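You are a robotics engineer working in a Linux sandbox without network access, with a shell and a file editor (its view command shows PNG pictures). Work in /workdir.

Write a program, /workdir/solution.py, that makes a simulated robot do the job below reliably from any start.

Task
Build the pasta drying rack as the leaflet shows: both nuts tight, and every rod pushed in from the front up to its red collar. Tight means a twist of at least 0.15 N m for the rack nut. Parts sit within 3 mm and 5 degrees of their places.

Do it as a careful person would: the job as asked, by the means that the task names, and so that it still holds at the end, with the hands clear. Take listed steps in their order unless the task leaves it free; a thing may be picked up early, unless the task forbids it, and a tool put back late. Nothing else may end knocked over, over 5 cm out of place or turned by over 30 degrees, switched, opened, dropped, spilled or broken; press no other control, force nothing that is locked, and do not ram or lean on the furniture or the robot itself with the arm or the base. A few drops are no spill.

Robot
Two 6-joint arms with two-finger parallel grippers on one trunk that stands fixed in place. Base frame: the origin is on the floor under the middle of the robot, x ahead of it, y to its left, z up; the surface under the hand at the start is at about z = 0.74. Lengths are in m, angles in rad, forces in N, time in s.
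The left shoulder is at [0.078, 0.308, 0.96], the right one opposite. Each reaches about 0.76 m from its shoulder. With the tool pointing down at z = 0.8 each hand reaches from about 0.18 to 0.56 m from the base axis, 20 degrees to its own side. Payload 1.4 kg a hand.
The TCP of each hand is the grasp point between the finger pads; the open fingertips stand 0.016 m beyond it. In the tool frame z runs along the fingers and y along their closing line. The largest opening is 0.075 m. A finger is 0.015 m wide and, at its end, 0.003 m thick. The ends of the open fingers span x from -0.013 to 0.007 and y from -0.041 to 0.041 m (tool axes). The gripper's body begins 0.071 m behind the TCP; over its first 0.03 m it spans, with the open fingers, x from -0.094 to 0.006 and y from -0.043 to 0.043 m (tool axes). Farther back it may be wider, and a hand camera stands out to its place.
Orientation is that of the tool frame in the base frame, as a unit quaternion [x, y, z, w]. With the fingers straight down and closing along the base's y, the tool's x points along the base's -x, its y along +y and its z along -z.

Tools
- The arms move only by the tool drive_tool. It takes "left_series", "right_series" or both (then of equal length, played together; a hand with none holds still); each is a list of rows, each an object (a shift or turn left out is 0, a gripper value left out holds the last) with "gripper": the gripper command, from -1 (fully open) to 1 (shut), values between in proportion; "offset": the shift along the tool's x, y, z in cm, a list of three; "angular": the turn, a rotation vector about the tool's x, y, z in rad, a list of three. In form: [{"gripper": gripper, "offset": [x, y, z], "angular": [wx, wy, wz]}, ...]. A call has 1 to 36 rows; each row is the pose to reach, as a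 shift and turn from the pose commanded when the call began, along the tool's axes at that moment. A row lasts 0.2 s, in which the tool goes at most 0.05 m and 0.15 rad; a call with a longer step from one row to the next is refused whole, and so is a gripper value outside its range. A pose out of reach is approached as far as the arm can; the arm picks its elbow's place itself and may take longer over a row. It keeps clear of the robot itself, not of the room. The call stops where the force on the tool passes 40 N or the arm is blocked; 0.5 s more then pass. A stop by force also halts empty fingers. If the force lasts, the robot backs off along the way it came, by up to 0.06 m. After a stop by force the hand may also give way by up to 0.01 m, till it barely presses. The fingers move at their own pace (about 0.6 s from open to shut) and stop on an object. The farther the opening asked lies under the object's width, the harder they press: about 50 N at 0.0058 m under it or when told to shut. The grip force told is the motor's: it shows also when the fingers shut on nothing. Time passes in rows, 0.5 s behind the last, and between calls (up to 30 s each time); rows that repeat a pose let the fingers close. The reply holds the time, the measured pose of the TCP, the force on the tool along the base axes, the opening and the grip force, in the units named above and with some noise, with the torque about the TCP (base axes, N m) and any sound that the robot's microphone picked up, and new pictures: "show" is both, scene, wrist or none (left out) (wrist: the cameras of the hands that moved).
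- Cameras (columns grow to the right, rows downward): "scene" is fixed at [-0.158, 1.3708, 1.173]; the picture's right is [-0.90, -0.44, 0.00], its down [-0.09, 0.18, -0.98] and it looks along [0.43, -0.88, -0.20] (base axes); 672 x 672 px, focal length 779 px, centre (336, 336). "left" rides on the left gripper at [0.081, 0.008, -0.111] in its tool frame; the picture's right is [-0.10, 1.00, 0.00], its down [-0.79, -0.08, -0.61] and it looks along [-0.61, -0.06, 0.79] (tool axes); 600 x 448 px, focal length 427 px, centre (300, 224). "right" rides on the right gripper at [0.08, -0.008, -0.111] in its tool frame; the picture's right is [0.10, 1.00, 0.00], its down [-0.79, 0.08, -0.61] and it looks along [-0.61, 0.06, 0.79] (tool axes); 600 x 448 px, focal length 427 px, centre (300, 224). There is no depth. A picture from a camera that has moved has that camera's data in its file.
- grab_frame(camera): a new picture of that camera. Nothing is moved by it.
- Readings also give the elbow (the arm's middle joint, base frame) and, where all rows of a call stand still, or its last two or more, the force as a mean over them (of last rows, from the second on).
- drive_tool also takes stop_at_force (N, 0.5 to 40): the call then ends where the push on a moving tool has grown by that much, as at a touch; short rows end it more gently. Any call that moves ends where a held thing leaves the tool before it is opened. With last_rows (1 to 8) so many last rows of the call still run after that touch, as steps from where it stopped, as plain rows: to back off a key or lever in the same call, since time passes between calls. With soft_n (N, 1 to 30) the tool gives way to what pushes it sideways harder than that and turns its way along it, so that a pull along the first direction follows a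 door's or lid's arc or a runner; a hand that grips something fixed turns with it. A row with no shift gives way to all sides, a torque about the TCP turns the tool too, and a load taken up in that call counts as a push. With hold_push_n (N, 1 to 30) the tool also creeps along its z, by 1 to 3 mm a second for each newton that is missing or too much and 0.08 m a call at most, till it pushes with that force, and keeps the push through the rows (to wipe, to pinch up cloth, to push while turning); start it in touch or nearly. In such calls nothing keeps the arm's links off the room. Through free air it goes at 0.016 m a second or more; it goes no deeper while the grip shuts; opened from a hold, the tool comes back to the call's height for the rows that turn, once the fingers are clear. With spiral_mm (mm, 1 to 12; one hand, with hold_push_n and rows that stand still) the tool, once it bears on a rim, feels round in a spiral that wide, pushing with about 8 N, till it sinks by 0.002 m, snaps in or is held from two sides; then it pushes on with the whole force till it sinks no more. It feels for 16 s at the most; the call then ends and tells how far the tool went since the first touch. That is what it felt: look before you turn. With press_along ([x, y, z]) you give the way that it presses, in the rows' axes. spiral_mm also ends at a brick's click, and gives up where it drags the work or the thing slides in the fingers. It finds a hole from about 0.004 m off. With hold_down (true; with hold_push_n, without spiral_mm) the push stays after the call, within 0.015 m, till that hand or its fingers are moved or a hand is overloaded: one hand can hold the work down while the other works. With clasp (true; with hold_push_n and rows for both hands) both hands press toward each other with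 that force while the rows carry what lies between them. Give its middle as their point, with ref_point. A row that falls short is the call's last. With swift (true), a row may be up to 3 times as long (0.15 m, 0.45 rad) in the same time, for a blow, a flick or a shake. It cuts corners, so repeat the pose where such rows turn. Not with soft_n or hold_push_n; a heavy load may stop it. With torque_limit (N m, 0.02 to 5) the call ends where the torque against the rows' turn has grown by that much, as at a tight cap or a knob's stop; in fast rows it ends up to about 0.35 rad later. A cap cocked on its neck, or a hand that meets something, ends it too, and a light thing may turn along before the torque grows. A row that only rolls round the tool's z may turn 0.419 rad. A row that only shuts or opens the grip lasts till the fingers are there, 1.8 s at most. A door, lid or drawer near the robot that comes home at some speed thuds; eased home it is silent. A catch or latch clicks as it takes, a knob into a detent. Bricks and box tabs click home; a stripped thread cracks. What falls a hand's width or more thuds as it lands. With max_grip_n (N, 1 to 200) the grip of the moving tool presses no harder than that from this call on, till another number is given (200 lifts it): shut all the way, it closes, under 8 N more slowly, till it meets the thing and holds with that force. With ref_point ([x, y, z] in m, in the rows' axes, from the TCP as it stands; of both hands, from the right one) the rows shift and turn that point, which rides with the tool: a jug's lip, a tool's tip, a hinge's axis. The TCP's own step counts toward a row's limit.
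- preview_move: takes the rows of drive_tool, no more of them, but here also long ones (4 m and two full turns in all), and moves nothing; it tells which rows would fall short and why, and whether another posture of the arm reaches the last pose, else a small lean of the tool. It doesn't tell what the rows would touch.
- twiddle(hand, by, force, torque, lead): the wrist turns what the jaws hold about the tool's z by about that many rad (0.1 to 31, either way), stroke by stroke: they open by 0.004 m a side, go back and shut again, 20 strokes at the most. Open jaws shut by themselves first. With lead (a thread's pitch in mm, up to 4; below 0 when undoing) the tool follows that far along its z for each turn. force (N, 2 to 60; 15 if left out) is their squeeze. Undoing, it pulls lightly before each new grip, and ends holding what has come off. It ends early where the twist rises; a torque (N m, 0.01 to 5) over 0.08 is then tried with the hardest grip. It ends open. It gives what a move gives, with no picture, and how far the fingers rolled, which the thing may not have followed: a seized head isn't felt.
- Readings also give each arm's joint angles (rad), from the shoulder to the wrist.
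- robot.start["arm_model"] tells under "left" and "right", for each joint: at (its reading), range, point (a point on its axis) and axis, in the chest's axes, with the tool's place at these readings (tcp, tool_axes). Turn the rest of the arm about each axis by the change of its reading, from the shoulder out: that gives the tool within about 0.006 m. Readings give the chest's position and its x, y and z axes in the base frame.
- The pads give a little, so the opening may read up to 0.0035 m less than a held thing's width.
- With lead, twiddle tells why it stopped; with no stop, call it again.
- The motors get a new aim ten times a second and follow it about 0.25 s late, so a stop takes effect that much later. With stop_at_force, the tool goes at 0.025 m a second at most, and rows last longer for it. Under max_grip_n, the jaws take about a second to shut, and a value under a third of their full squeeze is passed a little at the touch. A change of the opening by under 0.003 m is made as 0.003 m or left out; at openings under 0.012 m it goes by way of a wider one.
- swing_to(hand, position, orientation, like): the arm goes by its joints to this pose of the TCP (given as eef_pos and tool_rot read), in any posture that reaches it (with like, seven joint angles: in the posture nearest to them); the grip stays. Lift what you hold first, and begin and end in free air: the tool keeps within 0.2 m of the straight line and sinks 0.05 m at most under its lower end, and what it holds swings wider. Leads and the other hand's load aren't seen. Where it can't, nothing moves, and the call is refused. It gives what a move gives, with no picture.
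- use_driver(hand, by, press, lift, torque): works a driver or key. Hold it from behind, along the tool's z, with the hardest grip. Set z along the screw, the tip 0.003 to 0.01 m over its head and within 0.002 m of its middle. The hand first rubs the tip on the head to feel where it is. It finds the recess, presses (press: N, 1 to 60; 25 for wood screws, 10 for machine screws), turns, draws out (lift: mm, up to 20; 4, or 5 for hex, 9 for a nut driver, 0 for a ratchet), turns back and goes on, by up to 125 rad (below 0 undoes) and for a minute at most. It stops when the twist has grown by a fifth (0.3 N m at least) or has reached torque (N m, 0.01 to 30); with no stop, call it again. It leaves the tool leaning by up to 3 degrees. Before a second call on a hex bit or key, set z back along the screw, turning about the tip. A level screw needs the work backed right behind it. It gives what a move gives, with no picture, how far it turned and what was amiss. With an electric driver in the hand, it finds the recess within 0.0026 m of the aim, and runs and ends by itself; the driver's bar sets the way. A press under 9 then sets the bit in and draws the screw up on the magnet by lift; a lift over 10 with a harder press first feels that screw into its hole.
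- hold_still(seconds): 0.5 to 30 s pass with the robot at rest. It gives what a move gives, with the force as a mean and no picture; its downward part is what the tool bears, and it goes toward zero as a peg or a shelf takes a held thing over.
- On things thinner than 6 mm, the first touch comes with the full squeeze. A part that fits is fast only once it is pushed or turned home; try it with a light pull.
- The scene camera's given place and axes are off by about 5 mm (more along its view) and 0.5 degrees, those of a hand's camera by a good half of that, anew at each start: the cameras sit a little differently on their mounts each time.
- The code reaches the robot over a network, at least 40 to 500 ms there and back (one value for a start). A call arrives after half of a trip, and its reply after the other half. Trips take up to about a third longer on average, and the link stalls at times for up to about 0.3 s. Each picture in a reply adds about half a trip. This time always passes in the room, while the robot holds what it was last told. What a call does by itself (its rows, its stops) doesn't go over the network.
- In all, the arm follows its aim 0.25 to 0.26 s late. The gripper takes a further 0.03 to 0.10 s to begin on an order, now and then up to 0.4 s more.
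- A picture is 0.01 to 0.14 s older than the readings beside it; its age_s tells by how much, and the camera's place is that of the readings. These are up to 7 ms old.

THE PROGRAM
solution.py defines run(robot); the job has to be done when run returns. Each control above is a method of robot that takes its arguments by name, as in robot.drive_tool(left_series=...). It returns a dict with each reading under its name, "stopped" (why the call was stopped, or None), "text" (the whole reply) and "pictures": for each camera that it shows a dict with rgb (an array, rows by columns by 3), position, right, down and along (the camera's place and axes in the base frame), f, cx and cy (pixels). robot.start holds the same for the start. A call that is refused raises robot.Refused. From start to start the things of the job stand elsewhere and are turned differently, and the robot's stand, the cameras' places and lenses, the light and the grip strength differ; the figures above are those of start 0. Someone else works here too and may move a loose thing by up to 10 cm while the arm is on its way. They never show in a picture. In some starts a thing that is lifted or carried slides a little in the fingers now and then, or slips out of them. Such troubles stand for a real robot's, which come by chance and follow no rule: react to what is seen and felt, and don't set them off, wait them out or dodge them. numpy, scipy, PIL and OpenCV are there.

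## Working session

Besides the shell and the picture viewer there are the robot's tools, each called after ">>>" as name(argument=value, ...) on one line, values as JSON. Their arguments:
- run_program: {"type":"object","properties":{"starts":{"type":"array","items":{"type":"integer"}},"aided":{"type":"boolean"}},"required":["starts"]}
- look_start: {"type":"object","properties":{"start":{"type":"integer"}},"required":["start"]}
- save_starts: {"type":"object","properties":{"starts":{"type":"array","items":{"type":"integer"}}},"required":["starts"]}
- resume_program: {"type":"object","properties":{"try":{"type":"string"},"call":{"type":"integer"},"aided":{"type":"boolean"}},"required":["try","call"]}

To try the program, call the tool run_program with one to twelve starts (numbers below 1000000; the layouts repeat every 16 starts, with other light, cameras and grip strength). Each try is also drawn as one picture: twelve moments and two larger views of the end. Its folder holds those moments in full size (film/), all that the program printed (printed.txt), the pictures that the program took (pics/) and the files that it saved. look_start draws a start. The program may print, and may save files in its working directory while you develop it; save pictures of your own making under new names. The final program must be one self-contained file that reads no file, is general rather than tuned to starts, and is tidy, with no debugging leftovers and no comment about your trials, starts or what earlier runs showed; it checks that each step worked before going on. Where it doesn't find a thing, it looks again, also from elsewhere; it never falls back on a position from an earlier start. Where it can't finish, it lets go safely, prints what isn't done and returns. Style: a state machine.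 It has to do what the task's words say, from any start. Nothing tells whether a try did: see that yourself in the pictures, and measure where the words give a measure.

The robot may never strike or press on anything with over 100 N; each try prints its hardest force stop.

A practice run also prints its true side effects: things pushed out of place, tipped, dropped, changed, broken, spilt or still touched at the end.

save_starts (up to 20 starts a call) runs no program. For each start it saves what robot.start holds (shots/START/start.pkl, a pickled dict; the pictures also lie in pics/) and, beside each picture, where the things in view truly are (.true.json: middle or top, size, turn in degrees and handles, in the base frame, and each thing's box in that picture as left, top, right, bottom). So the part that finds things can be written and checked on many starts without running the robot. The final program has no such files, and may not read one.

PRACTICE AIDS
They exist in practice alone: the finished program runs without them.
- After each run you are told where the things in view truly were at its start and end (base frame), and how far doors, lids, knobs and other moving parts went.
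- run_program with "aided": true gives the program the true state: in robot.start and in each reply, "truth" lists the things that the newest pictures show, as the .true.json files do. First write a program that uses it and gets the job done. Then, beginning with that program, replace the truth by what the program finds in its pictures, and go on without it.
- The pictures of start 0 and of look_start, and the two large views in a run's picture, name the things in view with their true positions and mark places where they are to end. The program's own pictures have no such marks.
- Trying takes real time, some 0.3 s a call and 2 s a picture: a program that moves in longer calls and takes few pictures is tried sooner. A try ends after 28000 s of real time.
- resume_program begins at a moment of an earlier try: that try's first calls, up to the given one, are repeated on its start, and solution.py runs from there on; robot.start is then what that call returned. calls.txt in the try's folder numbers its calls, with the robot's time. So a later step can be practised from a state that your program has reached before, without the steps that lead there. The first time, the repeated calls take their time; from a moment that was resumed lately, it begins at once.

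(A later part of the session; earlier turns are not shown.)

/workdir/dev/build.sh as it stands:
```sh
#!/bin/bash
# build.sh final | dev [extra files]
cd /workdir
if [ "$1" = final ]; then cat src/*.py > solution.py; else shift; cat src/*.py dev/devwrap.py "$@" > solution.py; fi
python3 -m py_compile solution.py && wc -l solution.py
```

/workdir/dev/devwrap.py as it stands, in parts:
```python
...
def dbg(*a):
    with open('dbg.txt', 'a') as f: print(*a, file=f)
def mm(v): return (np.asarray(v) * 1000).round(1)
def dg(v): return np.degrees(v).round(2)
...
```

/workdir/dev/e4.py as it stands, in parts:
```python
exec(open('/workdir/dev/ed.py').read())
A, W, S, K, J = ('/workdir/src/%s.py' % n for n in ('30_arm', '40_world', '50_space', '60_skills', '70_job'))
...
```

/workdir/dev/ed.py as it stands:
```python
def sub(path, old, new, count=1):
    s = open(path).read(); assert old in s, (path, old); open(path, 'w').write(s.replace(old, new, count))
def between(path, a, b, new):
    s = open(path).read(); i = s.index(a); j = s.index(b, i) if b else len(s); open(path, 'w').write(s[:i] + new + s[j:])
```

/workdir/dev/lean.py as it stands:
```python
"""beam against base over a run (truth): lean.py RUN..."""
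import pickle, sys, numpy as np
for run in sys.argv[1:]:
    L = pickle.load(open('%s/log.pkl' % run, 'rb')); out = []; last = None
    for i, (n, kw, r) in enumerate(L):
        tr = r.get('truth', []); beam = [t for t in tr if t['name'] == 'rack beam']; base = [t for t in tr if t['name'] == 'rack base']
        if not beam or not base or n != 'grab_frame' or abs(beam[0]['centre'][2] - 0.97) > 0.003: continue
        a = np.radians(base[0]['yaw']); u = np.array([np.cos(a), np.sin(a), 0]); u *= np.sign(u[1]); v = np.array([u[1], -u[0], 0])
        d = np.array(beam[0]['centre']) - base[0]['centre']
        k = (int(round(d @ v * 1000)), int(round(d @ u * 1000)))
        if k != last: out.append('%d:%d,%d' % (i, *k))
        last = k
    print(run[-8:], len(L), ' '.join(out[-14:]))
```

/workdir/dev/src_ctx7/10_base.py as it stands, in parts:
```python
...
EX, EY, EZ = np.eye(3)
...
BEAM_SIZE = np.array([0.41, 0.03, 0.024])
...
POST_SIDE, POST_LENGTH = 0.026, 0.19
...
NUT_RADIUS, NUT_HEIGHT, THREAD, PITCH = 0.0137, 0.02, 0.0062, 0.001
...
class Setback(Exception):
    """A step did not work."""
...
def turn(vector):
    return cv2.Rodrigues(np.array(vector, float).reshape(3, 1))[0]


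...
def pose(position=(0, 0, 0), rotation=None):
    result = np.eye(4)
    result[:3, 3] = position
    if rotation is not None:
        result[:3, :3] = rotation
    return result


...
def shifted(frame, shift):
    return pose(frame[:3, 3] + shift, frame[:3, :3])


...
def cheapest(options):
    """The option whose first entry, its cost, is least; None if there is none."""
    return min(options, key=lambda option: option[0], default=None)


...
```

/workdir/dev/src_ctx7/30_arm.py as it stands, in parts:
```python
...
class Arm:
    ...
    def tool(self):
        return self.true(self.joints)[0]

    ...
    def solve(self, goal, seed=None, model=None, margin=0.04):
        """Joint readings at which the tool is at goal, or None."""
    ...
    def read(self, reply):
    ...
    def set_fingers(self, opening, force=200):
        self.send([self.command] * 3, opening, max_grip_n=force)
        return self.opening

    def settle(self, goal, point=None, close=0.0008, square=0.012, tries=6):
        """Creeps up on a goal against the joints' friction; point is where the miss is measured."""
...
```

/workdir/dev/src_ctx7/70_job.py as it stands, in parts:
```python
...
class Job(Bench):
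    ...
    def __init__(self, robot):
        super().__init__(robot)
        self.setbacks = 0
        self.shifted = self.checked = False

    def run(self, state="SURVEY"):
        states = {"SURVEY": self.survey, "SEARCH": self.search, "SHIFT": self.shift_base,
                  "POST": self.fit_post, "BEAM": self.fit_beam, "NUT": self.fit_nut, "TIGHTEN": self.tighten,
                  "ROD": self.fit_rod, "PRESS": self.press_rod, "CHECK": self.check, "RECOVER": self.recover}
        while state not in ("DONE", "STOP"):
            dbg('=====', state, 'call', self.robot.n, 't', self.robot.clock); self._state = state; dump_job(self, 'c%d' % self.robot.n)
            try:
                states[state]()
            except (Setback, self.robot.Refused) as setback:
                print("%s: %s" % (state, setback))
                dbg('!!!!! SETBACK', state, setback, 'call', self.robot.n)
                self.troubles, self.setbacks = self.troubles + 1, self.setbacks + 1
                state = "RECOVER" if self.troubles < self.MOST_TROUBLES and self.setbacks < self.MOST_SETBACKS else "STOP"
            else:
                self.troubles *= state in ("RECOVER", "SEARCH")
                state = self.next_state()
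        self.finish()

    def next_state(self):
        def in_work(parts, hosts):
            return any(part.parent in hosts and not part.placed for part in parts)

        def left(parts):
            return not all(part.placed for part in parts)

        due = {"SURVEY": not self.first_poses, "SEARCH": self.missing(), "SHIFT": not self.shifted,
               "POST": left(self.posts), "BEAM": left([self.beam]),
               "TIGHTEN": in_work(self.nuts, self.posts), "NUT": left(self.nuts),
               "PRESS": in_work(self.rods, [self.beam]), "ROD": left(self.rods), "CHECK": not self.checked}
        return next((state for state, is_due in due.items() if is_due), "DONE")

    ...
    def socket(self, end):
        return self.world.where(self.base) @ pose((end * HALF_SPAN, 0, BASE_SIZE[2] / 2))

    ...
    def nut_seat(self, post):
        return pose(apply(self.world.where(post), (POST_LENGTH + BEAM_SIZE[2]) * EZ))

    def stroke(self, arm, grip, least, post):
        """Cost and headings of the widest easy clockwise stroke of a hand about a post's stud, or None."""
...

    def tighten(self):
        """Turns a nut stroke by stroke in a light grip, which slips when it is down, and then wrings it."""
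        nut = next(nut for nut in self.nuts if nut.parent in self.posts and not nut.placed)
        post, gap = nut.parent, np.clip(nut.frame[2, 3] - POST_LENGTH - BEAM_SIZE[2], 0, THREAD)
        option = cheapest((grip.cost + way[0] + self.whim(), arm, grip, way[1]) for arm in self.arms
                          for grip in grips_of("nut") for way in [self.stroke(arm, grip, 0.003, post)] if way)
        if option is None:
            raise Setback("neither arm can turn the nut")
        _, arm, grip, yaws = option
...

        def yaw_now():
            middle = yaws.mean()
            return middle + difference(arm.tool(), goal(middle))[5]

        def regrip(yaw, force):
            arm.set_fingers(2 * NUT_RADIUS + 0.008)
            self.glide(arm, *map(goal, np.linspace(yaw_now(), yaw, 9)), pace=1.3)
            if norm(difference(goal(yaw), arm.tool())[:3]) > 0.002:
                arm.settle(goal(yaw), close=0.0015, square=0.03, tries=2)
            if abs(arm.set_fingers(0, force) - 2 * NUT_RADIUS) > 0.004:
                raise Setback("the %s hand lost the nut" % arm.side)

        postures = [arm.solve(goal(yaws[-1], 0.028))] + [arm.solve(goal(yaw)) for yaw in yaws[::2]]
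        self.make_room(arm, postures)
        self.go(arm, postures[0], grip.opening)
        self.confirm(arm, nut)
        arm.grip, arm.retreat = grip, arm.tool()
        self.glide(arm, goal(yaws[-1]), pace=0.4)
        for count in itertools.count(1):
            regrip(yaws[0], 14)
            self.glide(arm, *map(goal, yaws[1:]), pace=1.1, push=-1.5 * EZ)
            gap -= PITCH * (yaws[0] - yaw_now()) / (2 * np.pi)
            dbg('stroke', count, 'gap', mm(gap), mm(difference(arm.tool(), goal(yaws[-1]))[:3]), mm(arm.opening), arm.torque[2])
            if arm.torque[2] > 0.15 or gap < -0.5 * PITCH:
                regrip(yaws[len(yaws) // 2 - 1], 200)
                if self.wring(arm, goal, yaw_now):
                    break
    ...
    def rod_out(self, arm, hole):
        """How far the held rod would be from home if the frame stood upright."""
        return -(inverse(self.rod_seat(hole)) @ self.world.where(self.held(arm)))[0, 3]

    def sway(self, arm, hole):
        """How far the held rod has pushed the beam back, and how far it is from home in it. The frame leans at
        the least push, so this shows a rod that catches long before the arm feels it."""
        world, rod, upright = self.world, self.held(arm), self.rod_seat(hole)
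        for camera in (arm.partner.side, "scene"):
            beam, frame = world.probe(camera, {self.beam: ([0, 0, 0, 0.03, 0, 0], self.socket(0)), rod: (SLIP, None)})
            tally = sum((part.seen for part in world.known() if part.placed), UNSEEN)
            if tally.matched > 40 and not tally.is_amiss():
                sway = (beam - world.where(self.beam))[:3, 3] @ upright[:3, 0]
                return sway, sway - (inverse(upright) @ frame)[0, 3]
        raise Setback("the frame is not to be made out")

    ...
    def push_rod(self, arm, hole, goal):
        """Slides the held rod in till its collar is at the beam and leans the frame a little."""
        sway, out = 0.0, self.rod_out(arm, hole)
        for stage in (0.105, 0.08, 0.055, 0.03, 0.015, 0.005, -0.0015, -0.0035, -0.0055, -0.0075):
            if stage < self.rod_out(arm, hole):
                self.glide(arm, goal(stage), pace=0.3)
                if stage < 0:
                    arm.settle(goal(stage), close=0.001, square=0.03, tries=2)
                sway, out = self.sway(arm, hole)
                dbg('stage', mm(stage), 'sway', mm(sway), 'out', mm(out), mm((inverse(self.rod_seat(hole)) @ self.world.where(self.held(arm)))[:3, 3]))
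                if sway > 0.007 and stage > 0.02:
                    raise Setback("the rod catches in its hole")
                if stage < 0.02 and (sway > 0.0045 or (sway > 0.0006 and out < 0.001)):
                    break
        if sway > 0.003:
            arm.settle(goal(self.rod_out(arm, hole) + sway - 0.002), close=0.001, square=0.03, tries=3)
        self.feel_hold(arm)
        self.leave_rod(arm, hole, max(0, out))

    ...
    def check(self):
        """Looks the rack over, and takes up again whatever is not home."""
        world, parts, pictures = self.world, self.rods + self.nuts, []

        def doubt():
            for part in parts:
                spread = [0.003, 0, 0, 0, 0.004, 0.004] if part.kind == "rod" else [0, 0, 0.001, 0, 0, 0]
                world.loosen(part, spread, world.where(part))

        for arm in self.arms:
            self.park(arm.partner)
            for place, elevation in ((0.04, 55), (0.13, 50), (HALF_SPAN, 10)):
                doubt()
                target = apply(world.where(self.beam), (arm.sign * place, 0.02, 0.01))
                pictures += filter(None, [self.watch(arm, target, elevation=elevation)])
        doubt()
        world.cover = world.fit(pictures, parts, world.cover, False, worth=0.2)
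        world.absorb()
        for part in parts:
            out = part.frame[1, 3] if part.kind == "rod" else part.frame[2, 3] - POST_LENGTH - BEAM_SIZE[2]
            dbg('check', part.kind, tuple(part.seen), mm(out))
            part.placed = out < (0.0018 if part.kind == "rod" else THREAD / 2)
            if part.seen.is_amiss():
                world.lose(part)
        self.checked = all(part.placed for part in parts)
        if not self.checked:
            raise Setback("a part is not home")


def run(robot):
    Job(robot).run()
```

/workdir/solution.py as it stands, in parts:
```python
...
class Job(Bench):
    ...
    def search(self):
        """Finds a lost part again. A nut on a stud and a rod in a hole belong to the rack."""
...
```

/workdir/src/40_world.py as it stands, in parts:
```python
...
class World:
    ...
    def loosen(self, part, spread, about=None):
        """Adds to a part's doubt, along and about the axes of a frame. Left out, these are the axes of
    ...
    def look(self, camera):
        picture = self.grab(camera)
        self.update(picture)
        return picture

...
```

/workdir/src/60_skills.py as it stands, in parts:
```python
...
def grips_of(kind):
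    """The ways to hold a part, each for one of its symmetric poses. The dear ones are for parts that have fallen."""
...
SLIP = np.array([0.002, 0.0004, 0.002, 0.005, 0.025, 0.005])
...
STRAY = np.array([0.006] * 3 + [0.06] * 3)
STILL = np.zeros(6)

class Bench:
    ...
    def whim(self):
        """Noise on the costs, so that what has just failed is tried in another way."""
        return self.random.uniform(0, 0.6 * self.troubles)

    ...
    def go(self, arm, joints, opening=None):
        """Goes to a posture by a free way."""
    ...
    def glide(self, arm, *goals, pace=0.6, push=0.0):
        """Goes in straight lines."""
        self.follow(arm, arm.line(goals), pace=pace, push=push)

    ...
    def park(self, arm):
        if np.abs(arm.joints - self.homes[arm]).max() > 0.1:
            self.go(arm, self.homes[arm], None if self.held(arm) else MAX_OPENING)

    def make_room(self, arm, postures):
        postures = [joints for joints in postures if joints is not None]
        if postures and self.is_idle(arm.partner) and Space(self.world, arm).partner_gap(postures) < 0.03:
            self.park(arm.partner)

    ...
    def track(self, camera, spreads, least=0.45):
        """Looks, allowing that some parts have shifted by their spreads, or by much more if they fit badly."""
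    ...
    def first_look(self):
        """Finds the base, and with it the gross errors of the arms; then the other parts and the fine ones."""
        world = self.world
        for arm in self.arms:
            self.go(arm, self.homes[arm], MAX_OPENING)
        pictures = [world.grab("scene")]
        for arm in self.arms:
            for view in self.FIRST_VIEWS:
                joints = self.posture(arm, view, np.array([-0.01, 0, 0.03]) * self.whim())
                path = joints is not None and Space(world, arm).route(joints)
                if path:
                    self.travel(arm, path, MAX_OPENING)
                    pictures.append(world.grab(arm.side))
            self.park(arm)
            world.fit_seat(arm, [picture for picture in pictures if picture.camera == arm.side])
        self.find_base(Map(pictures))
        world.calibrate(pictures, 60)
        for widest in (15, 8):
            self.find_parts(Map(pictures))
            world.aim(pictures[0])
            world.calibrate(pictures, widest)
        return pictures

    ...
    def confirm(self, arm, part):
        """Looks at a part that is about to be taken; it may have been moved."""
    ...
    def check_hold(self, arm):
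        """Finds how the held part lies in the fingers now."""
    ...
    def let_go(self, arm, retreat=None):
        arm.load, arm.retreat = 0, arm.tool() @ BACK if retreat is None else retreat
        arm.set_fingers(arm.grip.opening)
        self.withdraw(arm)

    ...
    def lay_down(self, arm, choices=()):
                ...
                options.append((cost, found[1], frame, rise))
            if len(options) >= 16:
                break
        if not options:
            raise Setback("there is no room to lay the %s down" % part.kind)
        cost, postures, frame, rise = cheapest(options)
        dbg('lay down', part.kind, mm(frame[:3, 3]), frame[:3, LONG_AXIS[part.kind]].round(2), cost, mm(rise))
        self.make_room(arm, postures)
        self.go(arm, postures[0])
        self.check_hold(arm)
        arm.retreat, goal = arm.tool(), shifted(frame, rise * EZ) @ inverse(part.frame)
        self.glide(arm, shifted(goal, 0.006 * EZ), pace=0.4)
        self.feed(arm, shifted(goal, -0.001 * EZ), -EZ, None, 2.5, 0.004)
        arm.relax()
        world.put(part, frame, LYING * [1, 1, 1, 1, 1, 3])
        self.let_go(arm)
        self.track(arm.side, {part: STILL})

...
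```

```bash
cd /workdir; cat > /tmp/e1.py <<'EOF'
exec(open('/workdir/dev/ed.py').read())
J='/workdir/src/70_job.py'
sub(J, '''                if stage < 0:
                    arm.settle(goal(stage), close=0.001, square=0.03, tries=2)
''', '''                arm.settle(goal(stage if stage < 0 else self.rod_out(arm, hole)), close=0.0011, square=0.03, tries=2)
''')
sub(J, '''        sway, out = 0.0, self.rod_out(arm, hole)
''', '''        sway, out, self.pushed = 0.0, self.rod_out(arm, hole), True
''')
sub(J, "self.shifted = self.checked = False", "self.shifted = self.pushed = self.checked = False")
sub(J, '''                  "ROD": self.fit_rod, "PRESS": self.press_rod, "CHECK": self.check, "RECOVER": self.recover}''',
 '''                  "ROD": self.fit_rod, "PRESS": self.press_rod, "CHECK": self.check, "UPRIGHT": self.set_upright,
                  "RECOVER": self.recover}''')
sub(J, '''"ROD": left(self.rods), "CHECK": not self.checked}''', '''"ROD": left(self.rods), "CHECK": not self.checked,
               "UPRIGHT": self.checked and self.pushed and not -0.0006 < self.beam.frame[1, 3] < 0.0018}''')
between(J, '''    def tighten(self):''', '''        def yaw_now():''', '''    def reach_nut(self, nuts):
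        """Brings an open hand over the nut that is easiest to turn. Returns the nut, the arm and its stroke."""
        option = cheapest((grip.cost + way[0] + self.whim(), nut, arm, grip, way[1])
                          for nut, arm, grip in itertools.product(nuts, self.arms, grips_of("nut"))
                          for way in [self.stroke(arm, grip, 0.003, nut.parent)] if way)
        if option is None:
            raise Setback("neither arm can turn the nut")
        _, nut, arm, grip, yaws = option
        dbg('reach nut', arm.side, dg(np.arccos(-grip.frame[2, 2])), dg(yaws))
        postures = [arm.solve(self.nut_seat(nut.parent) @ pose(height * EZ, turn(yaw * EZ)) @ grip.frame)
                    for height, yaw in [(0.032, yaws[-1])] + [(0.002, yaw) for yaw in yaws[::2]]]
        self.make_room(arm, postures)
        self.go(arm, postures[0], grip.opening)
        self.confirm(arm, nut)
        arm.grip, arm.retreat = grip, arm.tool()
        return nut, arm, yaws

    def tighten(self):
        """Turns a nut stroke by stroke in a light grip, which slips when it is down, and then wrings it."""
        nut, arm, yaws = self.reach_nut([nut for nut in self.nuts if nut.parent in self.posts and not nut.placed])
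        post, gap = nut.parent, np.clip(nut.frame[2, 3] - POST_LENGTH - BEAM_SIZE[2], 0, THREAD)

        def goal(yaw):
            return self.nut_seat(post) @ pose((max(0, gap) + 0.0005) * EZ, turn(yaw * EZ)) @ arm.grip.frame

''')
sub(J, '''        postures = [arm.solve(goal(yaws[-1], 0.028))] + [arm.solve(goal(yaw)) for yaw in yaws[::2]]
        self.make_room(arm, postures)
        self.go(arm, postures[0], grip.opening)
        self.confirm(arm, nut)
        arm.grip, arm.retreat = grip, arm.tool()
        self.glide(arm, goal(yaws[-1]), pace=0.4)
''', '''        self.glide(arm, goal(yaws[-1]), pace=0.4)
''')
sub(J, '''        for arm in self.arms:
            self.park(arm.partner)
            for place, elevation in''', '''        world.loosen(self.beam, LEAN / 2, self.socket(0))
        world.look("scene")
        for arm in self.arms:
            self.park(arm.partner)
            for place, elevation in''')
sub(J, "{self.beam: ([0, 0, 0, 0.03, 0, 0], self.socket(0)), rod", "{self.beam: (LEAN, self.socket(0)), rod")
sub(J, '''            raise Setback("a part is not home")
''', '''            raise Setback("a part is not home")

    def set_upright(self):
        """Takes the frame by a nut and stands it upright, since it may stick where a rod has leaned it."""
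        self.pushed, lean = False, self.beam.frame[1, 3]
        dbg('upright', mm(lean))
        nut, arm, yaws = self.reach_nut(self.nuts)
        goal = self.nut_seat(nut.parent) @ pose(0.0005 * EZ, turn(yaws[-1] * EZ)) @ arm.grip.frame
        self.checked = False
        self.glide(arm, goal, pace=0.4)
        arm.settle(goal, square=0.03, tries=3)
        arm.set_fingers(0, 7)
        arm.settle(shifted(goal, -(lean + 0.0012 * np.sign(lean)) * self.socket(0)[:3, 1]), close=0.0005, square=0.03)
        self.let_go(arm, shifted(arm.tool(), 0.028 * EZ))
''')
S='/workdir/src/60_skills.py'
sub(S, "STILL = np.zeros(6)", "LEAN = np.array([0, 0, 0, 0.03, 0, 0])\nSTILL = np.zeros(6)")
EOF
python3 /tmp/e1.py; grep -n "THREAD\b" src/10_base.py; grep -n "def resume_main" -A25 dev/xl.py dev/devwrap.py dev/hooks.py | cut -c1-190 | head -40; dev/build.sh dev dev/hooks.py dev/xl.py
```

```text
32:NUT_RADIUS, NUT_HEIGHT, THREAD, PITCH = 0.0137, 0.02, 0.0062, 0.001
dev/xl.py:36:def resume_main(robot):
dev/xl.py-37-    job = auto_job(robot)
dev/xl.py-38-    job.run(job._state)
2669 solution.py
```

```bash
cd /workdir; sed -i "s/^    job.run(job._state)/    job.__dict__.setdefault('pushed', True); job.run(job._state)/" dev/xl.py; dev/build.sh dev dev/hooks.py dev/xl.py; sed -n 25,40p dev/xl.py
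```

```text
2669 solution.py
    import glob
    for f in sorted(glob.glob('/workdir/runs/*/c*.job'), reverse=True):
        if f < '/workdir/runs/012': break
        n = os.path.basename(f)[1:-4]
        for l in open(os.path.dirname(f) + '/calls.txt'):
            w = l.split()
            if w and w[0] == n and abs(float(w[1]) - robot.start['clock']) < 0.06:
                job = load_job(f, robot)
                if all(np.abs(np.array(robot.start[a.side + '_joint angles'])[a.live] - a.joints).max() < 0.01 for a in job.arms):
                    dbg('loaded', f); return job
    raise Exception('no job for clock %s' % robot.start['clock'])
def resume_main(robot):
    job = auto_job(robot)
    job.__dict__.setdefault('pushed', True); job.run(job._state)
```

>>> resume_program(try="034_start101", call=1226, aided=true)

```text
start 101: the program ran to its end; ended at 2427 s after 47 calls; force stops 0; side effects: none; picture: runs/035_start101/film.png
truly, at the start (base frame, m): rack base middle [0.368, 0.14, 0.754], turned -90.0 degrees; rack post middle [0.587, 0.223, 0.87], turned -107.0 degrees; rack post middle [0.534, 0.051, 0.87], turned -107.0 degrees; rack beam middle [0.243, 0.123, 0.752], turned -100.0 degrees; drying rod middle [0.369, 0.548, 0.759], turned -79.0 degrees; drying rod middle [0.376, 0.514, 0.759], turned -79.0 degrees; drying rod middle [0.382, 0.482, 0.759], turned -79.0 degrees; drying rod middle [0.388, 0.449, 0.759], turned -79.0 degrees; drying rod middle [0.439, -0.142, 0.759], turned -106.0 degrees; drying rod middle [0.43, -0.173, 0.759], turned -106.0 degrees; drying rod middle [0.421, -0.205, 0.759], turned -106.0 degrees; drying rod middle [0.413, -0.237, 0.759], turned -106.0 degrees; drying rod middle [0.403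, -0.27, 0.759], turned -106.0 degrees; rack nut middle [0.198, 0.451, 0.75], turned -92.0 degrees; rack nut middle [0.251, -0.18, 0.75], turned -77.0 degrees; rod cradle middle [0.421, -0.206, 0.75], turned -106.0 degrees
truly, at the end (base frame, m): rack base middle [0.386, 0.14, 0.754], turned -92.0 degrees; rack post middle [0.393, 0.326, 0.872], turned -93.0 degrees; rack post middle [0.38, -0.046, 0.872], turned 87.0 degrees; rack beam middle [0.387, 0.14, 0.97], turned 88.0 degrees; drying rod middle [0.391, 0.292, 0.97], turned -92.0 degrees; drying rod middle [0.39, 0.254, 0.97], turned -92.0 degrees; drying rod middle [0.389, 0.216, 0.97], turned -92.0 degrees; drying rod middle [0.388, 0.178, 0.97], turned -92.0 degrees; drying rod middle [0.387, 0.14, 0.97], turned -92.0 degrees; drying rod middle [0.385, 0.102, 0.97], turned -92.0 degrees; drying rod middle [0.384, 0.064, 0.97], turned -92.0 degrees; drying rod middle [0.383, 0.026, 0.97], turned -92.0 degrees; drying rod middle [0.382, -0.012, 0.97], turned -92.0 degrees; rack nut middle [0.393, 0.326, 0.992], turned -68.0 degrees; rod cradle middle [0.385, 0.5, 0.75], turned -80.0 degrees; rod cradle middle [0.423, -0.208, 0.75], turned -105.0 degrees
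The rack is built.
```

```bash
cd /workdir; grep -v "  pic" runs/035_start101/dbg.txt | cut -c1-150; python3 dev/lean.py runs/035_start101
```

```text
loaded /workdir/runs/034_start101/c1226.job
===== CHECK call 1226 t 2306.4
watch left off 0.0 rise 50 0
watch left off 0.0 rise 50 0
watch left off 0.0 rise 22 0
watch right off 0.0 rise 35 0
watch right off 0.0 rise 35 0
watch right off 0.0 rise 10 0
check rod (231, 240, 263) 0.1
check rod (279, 295, 319) 0.1
check rod (140, 152, 177) -0.1
check rod (161, 174, 196) 0.1
check rod (289, 309, 318) 0.2
check rod (266, 296, 302) 0.4
check rod (293, 315, 330) 0.3
check rod (264, 286, 306) 0.1
check rod (280, 306, 317) 0.2
check nut (70, 85, 85) 0.4
check nut (63, 76, 78) 1.0
===== UPRIGHT call 1241 t 2342.7
upright -1.1
reach nut left 25.0 [ 49.99  34.99  19.99   4.99 -10.01 -25.01 -40.01]
confirm nut (24, 27, 27)
===== CHECK call 1255 t 2376.5
watch left off 0.0 rise 50 0
watch left off 0.0 rise 50 0
watch left off -12.5 rise 10 0
watch right off 0.0 rise 35 0
watch right off 0.0 rise 35 0
watch right off 0.0 rise 10 0
check rod (237, 250, 276) 0.1
check rod (269, 290, 321) 0.2
check rod (141, 151, 175) -0.1
check rod (179, 190, 211) 0.1
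check rod (276, 300, 313) 0.3
check rod (272, 309, 320) 0.3
check rod (284, 305, 327) 0.3
check rod (258, 274, 296) 0.2
check rod (275, 298, 313) 0.3
check nut (74, 83, 83) 0.4
check nut (65, 82, 82) 0.9
real s 85 calls 1273
start101 48 1:3,0 30:1,0
```

```bash
cd /workdir; cat > /tmp/e1.py <<'EOF'
exec(open('/workdir/dev/ed.py').read())
S='/workdir/src/60_skills.py'
sub(S, '''        self.go(arm, postures[0])
        self.check_hold(arm)
        arm.retreat, goal = arm.tool(), shifted(frame, rise''', '''        self.go(arm, postures[0])
        self.track(arm.side, {part: SLIP}, 0.75)
        arm.retreat, goal = arm.tool(), shifted(frame, rise''')
EOF
python3 /tmp/e1.py; cat src/10_base.py | head -60; sed -n 1,135p src/30_arm.py; python3 -m pyflakes --version
```

```text
"""Builds the pasta drying rack: two posts, the beam, two nuts, nine rods.

The arms' readings are off by degrees, so the program keeps one Kalman filter over the errors of the
arms and cameras and the poses of all parts. Every picture updates it by fitting the parts' outlines.
Motions are planned in the filter's frame, in which the table top is level. A state machine (class
Job) takes the leaflet's steps in order and checks each one before it goes on.
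"""
import contextlib
import itertools
from collections import namedtuple

import cv2
import numpy as np
from scipy.ndimage import map_coordinates
from scipy.spatial import ConvexHull
from scipy.spatial.transform import Rotation

SIDES = ("left", "right")
EX, EY, EZ = np.eye(3)
DEG = np.pi / 180

# Sizes of the parts (m).
TABLE = 0.74
BASE_SIZE = np.array([0.43, 0.11, 0.028])
BEAM_SIZE = np.array([0.41, 0.03, 0.024])
REST_SIZE = np.array([0.26, 0.056, 0.026])
HALF_SPAN, SOCKET = 0.186, 0.0193
POST_SIDE, POST_LENGTH = 0.026, 0.19
TENON_SIDE, TENON_LENGTH = 0.0185, 0.018
STUD_RADIUS, STUD_LENGTH = 0.003, 0.036
STUD_FREE = STUD_LENGTH - BEAM_SIZE[2]
NUT_RADIUS, NUT_HEIGHT, THREAD, PITCH = 0.0137, 0.02, 0.0062, 0.001
ROD_RADIUS, ROD_HALF, ROD_LEVEL = 0.005, 0.12, TABLE + 0.019
COLLAR_RADIUS, COLLAR_BACK, COLLAR_FRONT = 0.008, -0.021, -0.015
ROD_STROKE = ROD_HALF + BEAM_SIZE[1] / 2
HOLES = 0.038 * np.arange(-4, 5)
HOLE_WIDTH, BORE_WIDTH, CHAMFER = 0.0106, 0.007, 0.0018
MAX_OPENING = 0.075
LONG_AXIS = {"post": 2, "beam": 0, "nut": 2, "rod": 0}
MASS = {"post": 0.1, "beam": 0.18, "nut": 0.01, "rod": 0.015}


class Setback(Exception):
    """A step did not work."""


# ---------------------------------------------------------------- geometry

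def turn(vector):
    return cv2.Rodrigues(np.array(vector, float).reshape(3, 1))[0]


def rotvec(matrix):
    return Rotation.from_matrix(matrix).as_rotvec()


def pose(position=(0, 0, 0), rotation=None):
    result = np.eye(4)
    result[:3, 3] = position
    if rotation is not None:
# ---------------------------------------------------------------- arms

class Hull:
    def __init__(self, points):
        hull = ConvexHull(points)
        self.points = np.array(points, float)[hull.vertices]
        self.planes = np.unique(hull.equations.round(5), axis=0)
        self.centre = self.points.mean(0)
        pairs = {tuple(sorted(pair)) for face in hull.simplices for pair in itertools.combinations(face, 2)}
        skin = np.vstack([np.linspace(points[a], points[b], int(norm(points[a] - points[b]) / 0.025) + 2)
                          for a, b in pairs])
        self.skin = skin[np.unique((skin / 0.02).round(), axis=0, return_index=True)[1]]
        self.radius = np.linalg.norm(self.points - self.centre, axis=1).max()

    def distance(self, points):
        near = points[((points - self.centre) ** 2).sum(1) < (self.radius + 0.04) ** 2]
        return (near @ self.planes[:, :3].T + self.planes[:, 3]).max(1).min() if len(near) else 0.04


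def finger_hulls(sign):
    def section(z, front, thick):
        return corners((front, 0, z), (0.007, sign * thick, z))
    return [Hull(np.vstack([section(0.016, -0.013, 0.003), section(-0.012, -0.03, 0.009)])),
            Hull(np.vstack([section(-0.012, -0.03, 0.009), section(-0.055, -0.094, 0.027)])),
            Hull(corners((-0.094, -sign * 0.045, -0.072), (0.007, sign * 0.026, -0.058)))]


class Arm:
    """Kinematics, error model and motion of one arm.

    The errors are: shift (3) and tilt (2) of the mount, joint offsets (6), sag of joints 2 to 5 (4),
    play of joint 1 (1), slop that changes as the joints move (6), and the camera's seat (6)."""
    ERROR_MEAN = np.r_[0.005, 0, 0, 0, -0.018, np.zeros(6), 0.0006, 0.0006, 0.006, 0.01, 0.0025, np.zeros(12)]
    ERROR_SPREAD = np.r_[0.01, 0.005, 0.005, 0.008, 0.012, 0.015, 0.02, 0.02, 0.04, 0.04, 0.03,
                         0.0004, 0.0004, 0.002, 0.004, 0.0007,
                         0.001, 0.0008, 0.0008, 0.0015, 0.0015, 0.0015, 0.002, 0.002, 0.004, [0.005] * 3]
    SLOP = slice(16, 22)
    FRICTION = np.array([0.005, 0.009, 0.009, 0.007, 0.0055, 0.0065])
    BACKLASH = np.array([0, 0.006, 0, 0.002, 0.0013, 0])
    STIFFNESS = np.array([80, 80, 80, 10, 10, 10])
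    LEAST_ELBOW = 0.54
    FINGERS = {sign: finger_hulls(sign) for sign in (-1, 1)}

    def __init__(self, robot, side, errors):
        self.robot, self.side, self.errors, self.partner = robot, side, errors, None
        self.sign = 1 if side == "left" else -1
        start = robot.start
        model = start["arm_model"][side]
        chest = pose(start["chest position"], np.array(start["chest axes"]).T)
        self.live = [i for i, axis in enumerate(model["axis"]) if any(axis)]
        self.rest, self.limits = np.array(model["at"])[self.live], np.array(model["range"])[self.live]
        self.limits[2, 0] = self.LEAST_ELBOW
        self.points = apply(chest, model["point"])[self.live]
        self.axes = unit(np.array(model["axis"])[self.live] @ chest[:3, :3].T)
        self.tool_rest = chest @ pose(model["tcp"], Rotation.from_matrix(np.array(model["tool_axes"]).T).as_matrix())
        self.seat = inverse(self.tool_rest) @ camera_pose(start["pictures"][side])
        self.wrist = self.points[4] + self.axes[4] * ((self.points[5] - self.points[4]) @ self.axes[4])
        point, out = self.points, unit(self.points[4] - self.tool_rest[:3, 3]) @ self.axes[4]
        forearm = point[3] - point[2]
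        outward = cross(self.axes[2], unit(forearm))
        knuckle = point[2] + 0.06 * forearm + 0.058 * outward * np.sign(outward @ (point[2] - point[1]))
        self.link_hulls = [(1, Hull(prism(point[1] - 0.03 * unit(point[2] - point[1]), point[2], 0.044))),
                           (2, Hull(np.vstack([prism(knuckle, point[3], 0.037), prism(point[2], knuckle, 0.042)]))),
                           (3, Hull(prism(point[3], point[4], 0.04))),
                           (3, Hull(prism(point[4], point[4] + 0.055 * np.sign(out) * self.axes[4], 0.036)))]
        self.hand_hulls = [Hull(corners((-0.094, -0.045, -0.101), (0.007, 0.045, -0.071))),
                           Hull(prism((-0.044, 0, -0.1), (-0.044, 0, -0.205), 0.036))]
        self.camera_hull = Hull(np.vstack([apply(self.seat, corners((-0.016, -0.016, -0.03), (0.016, 0.016, 0))),
                                           prism((-0.02, 0, -0.115), (-0.02, 0, -0.13), 0.008)]))
        self.joints = self.command = self.rest.copy()
        self.play, self.load, self.travel = 0.0, 0.0, np.zeros(6)
        self.grip = self.retreat = None
        self.adrift = False
        self.read(start)

    def chain(self, joints):
        """Motions of the links from the rest posture, with the joints' points and axes."""
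        links, frame = np.empty((6, 4, 4)), np.eye(4)
        for i in range(6):
            frame = links[i] = frame @ turned(np.eye(4), self.axes[i] * (joints[i] - self.rest[i]), self.points[i])
        rotations = links[:, :3, :3]
        return (links, np.einsum("nij,nj->ni", rotations, self.points) + links[:, :3, 3],
                np.einsum("nij,nj->ni", rotations, self.axes))

    def nominal(self, joints):
        links, points, axes = self.chain(joints)
        return links[5] @ self.tool_rest, points, axes

    def weight_torques(self, joints):
        tool, points, axes = self.nominal(joints)
        places = np.array([points[1], (points[1] + points[2]) / 2, (points[2] + points[3]) / 2, points[4], points[5],
                           apply(tool, (-0.04, 0, -0.085)), tool[:3, 3]])
        weights = 9.81 * np.array([0, 1.3, 1.0, 0.45, 0.4, 0.7, self.load])
        beyond = np.cumsum(weights[::-1])[::-1][:6, None]
        moments = np.cumsum((places * weights[:, None])[::-1], 0)[::-1][:6] - beyond * points
        return (cross(moments, -EZ) * axes).sum(1)

    def true_chain(self, joints, play=None):
        errors = self.errors
        torques = self.weight_torques(joints)
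        angles = joints + errors[5:11] + errors[self.SLOP] + self.BACKLASH * np.tanh(torques / 0.03)
        angles[1:5] += errors[11:15] * torques[1:5]
        angles[0] -= errors[15] * (self.play if play is None else play)
        mount = shifted(turned(np.eye(4), np.r_[errors[3:5], 0], self.points[0]), errors[:3])
        links, points, axes = self.chain(angles)
        return mount @ links, apply(mount, points), axes @ mount[:3, :3].T

    def true(self, joints, play=None):
        links, points, axes = self.true_chain(joints, play)
        return links[5] @ self.tool_rest, points, axes

    def tool(self):
        return self.true(self.joints)[0]

    def camera_seat(self):
        return self.seat @ nudge(self.errors[22:])

    def sensitivity(self, joints, play):
        """The tool's twist for a change in each error."""
        _, points, axes = self.true(joints, play)
        screws = np.hstack([cross(points, axes), axes]).T
        return np.hstack([adjoint(pose(self.points[0]))[:, :5], screws,
                          (screws * self.weight_torques(joints))[:, 1:5], -play * screws[:, :1], screws,
                          np.zeros((6, 6))])

    def jacobian(self, joints, point=None):
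        tool, points, axes = self.true(joints)
        return np.hstack([cross(axes, (tool[:3, 3] if point is None else point) - points), axes]).T

    def give(self, joints, force, point=None, twist=0.0):
        """How far the commands have to lead the joints for the tool to exert a force, and a twist about the vertical."""
        return self.jacobian(joints, point).T @ np.r_[force, twist * EZ] / self.STIFFNESS

    def sag(self, joints):
        return self.give(joints, 9.81 * self.load * EZ)
python3.13: No module named pyflakes
```

```bash
cd /workdir; cat src/50_space.py; sed -n 60,158p src/10_base.py
```

```text
# ---------------------------------------------------------------- free space

class Space:
    """What an arm, with whatever it carries, has to keep clear of."""

    def __init__(self, world, arm, ignore=(), carried=None, opening=None, partner_at=None):
        self.arm, self.opening = arm, opening
        if carried is None:
            carried = [(part, part.frame) for part in world.known() if part.parent is arm]
        self.carried = carried
        self.locals = np.array([inverse(solid.frame) for solid in KEEP_OUT])
        self.halves = np.array([solid.half for solid in KEEP_OUT])
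        self.cloud = STAND_CLOUD
        self.partner_hulls = arm.partner.hulls(partner_at)
        self.partner_cloud = np.vstack([apply(frame, hull.skin) for frame, hull in self.partner_hulls])
        for part in world.known():
            if part not in ignore and part not in dict(carried):
                moves = part.parent is arm.partner and partner_at is not None
                self.add(part, self.partner_hulls[-1][0] @ part.frame if moves else world.where(part))
        for part in world.parts:
            if part.frame is None and part.haunts:
                self.add(part, part.last_pose)

    def add(self, part, frame):
        self.locals = np.vstack([self.locals, [inverse(frame @ solid.frame) for solid in part.solids]])
        self.halves = np.vstack([self.halves, [solid.half for solid in part.solids]])
        self.cloud = np.vstack([self.cloud, apply(frame, part.cloud)])

    def gap_of(self, points):
        local = points @ self.locals[:, :3, :3].transpose(0, 2, 1) + self.locals[:, None, :3, 3]
        return min((np.abs(local) - self.halves[:, None]).max(2).min(), points[:, 2].min() - TABLE)

    def in_sight(self, eye, target):
        ray = np.linspace(eye, target + 0.035 * unit(eye - target), 40)
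        return self.gap_of(ray) > 0.004 and all(hull.distance(apply(inverse(frame), ray)) > 0.008
                                                for frame, hull in self.partner_hulls)

    def partner_gap(self, postures):
        return min(hull.distance(apply(inverse(frame), self.partner_cloud))
                   for joints in postures for frame, hull in self.arm.hulls(joints, self.opening))

    def gap(self, joints):
        """The least distance between the arm or its load and anything else. The robot keeps clear of its
        stand by its readings, so the hand has to be clear of it by these as well."""
        hulls = self.arm.hulls(joints, self.opening)
        hand = np.vstack([apply(frame, hull.skin) for frame, hull in hulls[:8] + hulls[-1:]])
        gaps = [self.gap_of(np.vstack([apply(frame, hull.points) for frame, hull in hulls[:8] + hulls[9:]])),
                hulls[8][1].distance(apply(inverse(hulls[8][0]), hand)) + 0.004]
        if hand[:, 0].min() < 0.21:
            as_read = apply(self.arm.nominal(joints)[0] @ inverse(hulls[-1][0]), hand)
            gaps += [solid.distance(apply(inverse(solid.frame), as_read)).min() for solid in ROBOT_STAND]
        for frame, hull in hulls:
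            local = inverse(frame)
            gaps += [hull.distance(apply(local, self.cloud)), hull.distance(apply(local, self.partner_cloud)) - 0.01]
        for part, grip in self.carried:
            frame = hulls[-1][0] @ grip
            points = apply(frame, part.cloud)
            gaps.append(self.gap_of(points))
            gaps += [hull.distance(apply(inverse(link), points)) for link, hull in hulls[8:10]]
            for solid in part.solids:
                local = inverse(frame @ solid.frame)
                gaps += [solid.distance(apply(local, self.cloud)).min(),
                         solid.distance(apply(local, self.partner_cloud)).min() - 0.01]
        return min(gaps)

    @staticmethod
    def straight(start, end, is_free):
        count = int(np.abs(end - start).max() / 0.04) + 2
        path = np.linspace(start, end, count)
        order = sorted(range(1, count), key=lambda i: -(i & -i))
        return list(path[1:]) if all(is_free(path[i]) for i in order) else None

    def route(self, end):
        """A joint path from the arm's place to end, or None. It keeps the wider of the margins if it can."""
        start = self.arm.joints
        ends = [(joints, 0.8 * self.gap(joints) - 0.001) for joints in (start, end)]
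        for margin, growth, tries in ((0.022, 0.05, 150), (0.015, 0.0, 500)) if ends[1][1] > -0.0035 else ():
            path = self.connect(start, end, tries, lambda joints: self.gap(joints) > min(
                [margin] + [gap + growth * norm(joints - other) for other, gap in ends]))
            if path:
                return path
        return None

    def connect(self, start, end, tries, is_free):
        """Grows a tree of postures from either end till the two meet."""
        arm, path = self.arm, self.straight(start, end, is_free)
        if path:
            return path
        random = np.random.default_rng(0)
        trees = [[(start, [])], [(end, [])]]
        for count in range(tries):
            grown, other = trees[count % 2], trees[1 - count % 2]
            joints, way = grown[random.integers(len(grown)) if count > 40 else 0]
            shift = random.normal(0, 0.04, 3) + [-0.03, 0, 0.04]
            step = np.linalg.lstsq(arm.jacobian(joints), np.r_[shift, random.normal(0, 0.1, 3)], rcond=0.05)[0]
            via = np.clip(joints + step * min(1, 0.6 / np.abs(step).max()), *(arm.limits + [0.04, -0.04]).T)
            leg = is_free(via) and self.straight(joints, via, is_free)
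            if not leg:
                continue
            grown.append((via, way + leg))
            goal, back = min(other, key=lambda node: norm(node[0] - via) + 0.02 * len(node[1]))
            bridge = self.straight(via, goal, is_free)
            if bridge:
                path = [grown[0][0]] + way + leg + bridge[:-1] + back[::-1] + [other[0][0]]
                return (path if count % 2 == 0 else path[::-1])[1:]
        return None


# ---------------------------------------------------------------- finding things

class Map:
    """What several pictures agree on, seen from above. Pixels that show one of the known bodies tell nothing."""
    CELL, LOW, SHAPE = 0.0025, np.array([0.12, -0.7]), (280, 560)
    LEVELS = TABLE + np.arange(0.006, 0.27, 0.01)

    def __init__(self, pictures, known=()):
        self.pictures, self.known = pictures, known
        self.cells = (np.moveaxis(np.indices(self.SHAPE), 0, -1) * self.CELL + self.LOW).astype(np.float32)

    def evidence(self, kinds, heights, doubt=0.3):
        """A layer for each height, from -1 (no picture shows one of the materials there) to nearly 1 (many do)."""
        total, count = (np.full((len(heights), *self.SHAPE), prior, np.float32) for prior in (-doubt, doubt))
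        for picture in self.pictures:
            telling = np.ones(picture.depth.shape, np.uint8)
            for body in self.known:
                telling[picture.covered_by(body)[0]] = 0
            weight = cv2.erode(telling, np.ones((5, 5), np.uint8)) * np.float32(0.6 if picture.camera == "scene" else 1)
            vote = 2 * np.max([likeness(picture.image, kind) for kind in kinds], 0) - 1
            layers, to_camera = np.dstack([vote * weight, weight]), inverse(picture.frame).astype(np.float32)
            ground = self.cells @ to_camera[:3, :2].T + to_camera[:3, 3]
            for i, height in enumerate(np.float32(heights)):
                seen = ground + height * to_camera[:3, 2]
                pixels = picture.project(seen)
                votes = picture.sample(pixels, layers) * picture.is_free(pixels, seen[..., 2])[..., None]
                total[i] += votes[..., 0]
                count[i] += votes[..., 1]
        return total / count

    def views(self, places):
        """How many of the hands' pictures show these places on the table."""
        count = np.zeros(len(places))
        for picture, corner in itertools.product(self.pictures, corners((-0.04, -0.04, TABLE), (0.04, 0.04, TABLE))):
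            seen = apply(inverse(picture.frame), np.c_[places, np.zeros(len(places))] + corner)
            count += picture.is_free(picture.project(seen), seen[:, 2]) * (seen[:, 2] < 0.55) / 8
        return count

    def read(self, layer, places):
        cells = ((places - self.LOW) / self.CELL)[..., ::-1].astype(np.float32)
        return cv2.remap(layer, cells.reshape(len(cells), -1, 2), None, cv2.INTER_LINEAR).reshape(places.shape[:-1])

    def spots(self, layer, radius, least):
        """The middles of small patches, best first."""
        smooth = cv2.GaussianBlur(layer, (0, 0), radius / self.CELL / 2)
        peaks = (smooth >= cv2.dilate(smooth, np.ones((11, 11), np.uint8))) & (smooth > least)
        return self.cells[peaks][np.argsort(-smooth[peaks])][:20].astype(float)

    @staticmethod
    def template(length, width):
        """Points on a bar and around it, and their weights."""
        along = np.linspace(-0.47, 0.47, 16) * length
        inside = [(x, y * width) for x in along for y in (-0.35, 0, 0.35)]
        around = [(x, y * (width / 2 + 0.011)) for x in along for y in (-1, 1)]
        around += [(x * (length / 2 + out), y * width) for x in (-1, 1) for out in (0.008, 0.018) for y in (-0.3, 0.3)]
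        return np.array(inside + around), np.r_[[1 / len(inside)] * len(inside), [-1 / len(around)] * len(around)]

    def bar(self, layer, length, width, places=None, ahead=0.0):
        """Score, place and yaw of the best fitting level bar; its middle lies ahead of the place."""
        if places is None:
            places = self.cells[::2, ::2][cv2.blur(layer, (3, 3))[::2, ::2] > 0].astype(float)
        (offsets, weights), best = self.template(length, width), (-1.0, None, None)
        for yaw in np.arange(0, 360 if ahead else 180, 2) * DEG if len(places) else ():
            scores = self.read(layer, places[:30000, None] + (offsets + [ahead, 0]) @ turn(yaw * EZ)[:2, :2].T) @ weights
            if scores.max() > best[0]:
                best = float(scores.max()), places[scores.argmax()], yaw
        return best

    def blobs(self, kind):
        """The middles of small things of a material at any height, best first."""
        volume = np.array([cv2.GaussianBlur(layer, (0, 0), 3) for layer in self.evidence([kind], self.LEVELS)])
        volume -= 0.5 * (self.LEVELS - TABLE)[:, None, None]
        return [np.r_[place, self.LEVELS[np.argmax([self.read(layer, place[None])[0] for layer in volume])]]
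                for place in self.spots(volume.max(0), 0.003, -0.2)[:3]]

    def sticks(self, kinds, length, width):
        """Frames of bars that lie any way at any height, best first. They are found by trying pairs of points."""
        volume, random = self.evidence(kinds, self.LEVELS, 0.7), np.random.default_rng(0)
        low, size = np.r_[self.LOW, self.LEVELS[0]], np.array([self.CELL, self.CELL, self.LEVELS[1] - self.LEVELS[0]])
        offsets, weights = self.template(length, width)

        def best_of(ends):
            middles, ways = ends.mean(1), unit(ends[:, 1] - ends[:, 0])
            sides = unit(cross(EZ + 1e-6 * EX, ways))
            points = middles[:, None] + offsets[:, :1] * ways[:, None] + offsets[:, 1:] * sides[:, None]
            votes = map_coordinates(volume, ((points - low) / size).T[[2, 0, 1]], order=1, mode="nearest").T
            scores = np.maximum(votes, -0.4) @ weights
            scores -= 0.5 * (middles[:, 2] - TABLE) + 50 * np.maximum(0, TABLE + width / 3 - ends[..., 2].min(1))
            best = scores.argmax()
            return scores[best], middles[best] + np.outer([-0.5, 0.5], length * ways[best])

        cells = np.argwhere(volume > 0.15)
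        seeds, sureness, found = low + cells[:, [1, 2, 0]] * size, volume[tuple(cells.T)] ** 4, []
        while len(seeds) > 20 and len(found) < 3:
            first, second = seeds[random.choice(len(seeds), (2, 200000), p=sureness / sureness.sum(dtype=float))]
            apart = np.linalg.norm(second - first, axis=1)
            pairs = np.stack([first, second], 1)[(apart > 0.2 * length) & (apart < length)][:8000]
            if not len(pairs):
                break
            ways = unit(pairs[:, 1] - pairs[:, 0])
            middles = pairs.mean(1) + ways * random.uniform(-0.3, 0.3, (len(pairs), 1)) * length
            score, ends = best_of(middles[:, None] + np.array([[-0.5], [0.5]]) * length * ways[:, None])
            for spread in np.geomspace(0.015, 0.001, 10):
                slides = random.normal(0, 2 * spread, (300, 1, 1)) * unit(ends[1] - ends[0])
                score, ends = best_of(np.vstack([ends[None], ends + slides + random.normal(0, spread, (300, 2, 3))]))
            found.append((-score, along_x(ends.mean(0), ends[1] - ends[0])))
            keep = np.linalg.norm(cross(seeds - ends[0], unit(ends[1] - ends[0])), axis=1) > width + 0.02
            seeds, sureness = seeds[keep], sureness[keep]
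        dbg('sticks', [(round(-float(cost), 2), mm(frame[:3, 3]).tolist(), frame[:3, 0].round(2).tolist()) for cost, frame in ranked(found)])
        return [frame for cost, frame in ranked(found) if cost < -0.25]

    def leads(self, kind):
        """For each thing that may be a stray part of this kind, the poses that the part might have there."""
        def quarters(axis, counts):
            return [pose(rotation=turn(count * np.pi / 2 * axis)) for count in counts]

        if kind == "nut":
            turns = quarters(EY, (0, 2)) + [yaw @ side for yaw in quarters(EZ, np.arange(0, 4, 0.5))
                                            for side in quarters(EY, [1])]
            return [[pose(place) @ way @ pose(-NUT_HEIGHT / 2 * EZ) for way in turns] for place in self.blobs("green")]
        if kind == "post":
            kinds, size = ["lit wood"], (POST_LENGTH + TENON_LENGTH, POST_SIDE)
            turns = [roll @ end @ pose((TENON_LENGTH - POST_LENGTH) / 2 * EZ)
                     for roll in quarters(EX, (0, 0.5)) for end in quarters(EY, (-1, 1))]
        elif kind == "beam":
            kinds, size, turns = ["lit wood"], BEAM_SIZE[:2], quarters(EX, (0, 0.5, 1, 1.5))
        else:
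            kinds, size, turns = ["lit wood", "red"], (2 * ROD_HALF, 1.5 * ROD_RADIUS), quarters(EZ, (0, 2))
        return [[frame @ way for way in turns] for frame in self.sticks(kinds, *size)]
    if rotation is not None:
        result[:3, :3] = rotation
    return result


def nudge(six):
    return pose(six[:3], turn(six[3:]))


def inverse(frame):
    return pose(-frame[:3, :3].T @ frame[:3, 3], frame[:3, :3].T)


def apply(frame, points):
    return np.asarray(points) @ frame[:3, :3].T + frame[:3, 3]


def shifted(frame, shift):
    return pose(frame[:3, 3] + shift, frame[:3, :3])


def turned(frame, vector, pivot):
    rotation = turn(vector)
    return pose(pivot - rotation @ pivot, rotation) @ frame


def difference(goal, frame):
    """Shift and rotation vector, in world axes, that take frame to goal."""
    return np.r_[goal[:3, 3] - frame[:3, 3], rotvec(goal[:3, :3] @ frame[:3, :3].T)]


def cross(a, b):
    a, b = np.asarray(a), np.asarray(b)
    return a[..., [1, 2, 0]] * b[..., [2, 0, 1]] - a[..., [2, 0, 1]] * b[..., [1, 2, 0]]


def adjoint(frame):
    """Maps a small motion in the frame's own axes to a twist about the world's origin."""
    result = np.zeros((6, 6))
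    result[:3, :3] = result[3:, 3:] = frame[:3, :3]
    result[:3, 3:] = cross(frame[:3, 3], frame[:3, :3].T).T
    return result


def norm(vector):
    return float(np.linalg.norm(vector))


def unit(vector):
    return np.asarray(vector) / (np.linalg.norm(vector, axis=-1, keepdims=True) + 1e-12)


def heading(vector):
    return float(np.arctan2(vector[1], vector[0]))


def wrap(angle, period=2 * np.pi):
    return (angle + period / 2) % period - period / 2


def cheapest(options):
    """The option whose first entry, its cost, is least; None if there is none."""
    return min(options, key=lambda option: option[0], default=None)


def ranked(options):
    return sorted(options, key=lambda option: option[0])


def ramp(value, zero, one):
    return np.clip((value - zero) / (one - zero), 0, 1)


def flat(x, y, z, yaw):
    return pose((x, y, z), turn(yaw * EZ))


def along_x(position, way):
    """A frame whose x runs along way and whose y is level."""
    return flat(*position, heading(way)) @ pose(rotation=turn(-np.arcsin(unit(way)[2]) * EY))


def hand_axes(yaw, pitch, roll=0.0):
    """Fingers down and closing along y, then leant forward by pitch and swung round by yaw."""
    return turn(yaw * EZ) @ turn(-pitch * EY) @ np.diag([-1.0, 1, -1]) @ turn(roll * EZ)


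def corners(low, high):
    return np.array(list(itertools.product(*zip(low, high))), float)


def prism(start, end, radius):
    axis = unit(np.subtract(end, start))
    side = unit(cross(axis, np.eye(3)[np.argmin(np.abs(axis))]))
    angles = np.arange(8)[:, None] * np.pi / 4
    ring = radius * (np.cos(angles) * side + np.sin(angles) * cross(axis, side))
    return np.vstack([ring + start, ring + end])
```

```bash
cd /workdir; cat > dev/final.py <<'EOF'
"""strip the dbg lines, and lint a little"""
import ast, glob, re, sys, builtins
text = ''.join(open(f).read() for f in sorted(glob.glob('/workdir/src/*.py')))
text = ''.join(l for l in text.splitlines(True) if not re.match(r'\s*dbg\(', l))
assert not re.search(r'\b(dbg|mm|dg|dump_job)\(', text)
open(sys.argv[1], 'w').write(text)
tree = ast.parse(text)
for f in ast.walk(tree):
    if isinstance(f, ast.FunctionDef):
        stores = {n.id for n in ast.walk(f) if isinstance(n, ast.Name) and isinstance(n.ctx, ast.Store)} | {a.arg for a in f.args.args}
        loads = {n.id for n in ast.walk(f) if isinstance(n, ast.Name) and isinstance(n.ctx, ast.Load)}
        if stores - loads - {'_', 'self'}: print('unused in', f.name, stores - loads - {'_', 'self'})
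names = [n.name for n in ast.walk(tree) if isinstance(n, (ast.FunctionDef, ast.ClassDef))]
names += [n.id for s in tree.body if isinstance(s, ast.Assign) for n in ast.walk(s) if isinstance(n, ast.Name) and isinstance(n.ctx, ast.Store)]
names += [n.attr for n in ast.walk(tree) if isinstance(n, ast.Attribute) and isinstance(n.ctx, ast.Store)]
for n in set(names):
    if len(re.findall(r'\b%s\b' % n, text)) < 2 and not n.startswith('__'): print('never used', n)
long = [(i + 1, len(l)) for i, l in enumerate(text.splitlines()) if len(l) > 120]
print(len(text.splitlines()), 'lines; over 120:', long)
EOF
cat > dev/build.sh <<'EOF'
#!/bin/bash
# build.sh final | dev [extra files]
cd /workdir
if [ "$1" = final ]; then python3 dev/final.py solution.py; else shift; cat src/*.py dev/devwrap.py "$@" > solution.py; fi
python3 -m py_compile solution.py && wc -l solution.py
EOF
python3 dev/final.py /tmp/final.py; dev/build.sh dev dev/hooks.py dev/xl.py
```

```text
unused in outline {'eye'}
unused in pick_up {'cost'}
unused in fit_rod {'world'}
unused in thread_rod {'sway'}
2492 lines; over 120: [(226, 122), (536, 121), (555, 124), (642, 122), (656, 129), (1258, 121), (1339, 121), (1354, 121), (1355, 121), (1406, 123), (1919, 122), (2012, 123), (2039, 131), (2100, 125), (2348, 123), (2392, 128)]
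2669 solution.py
```

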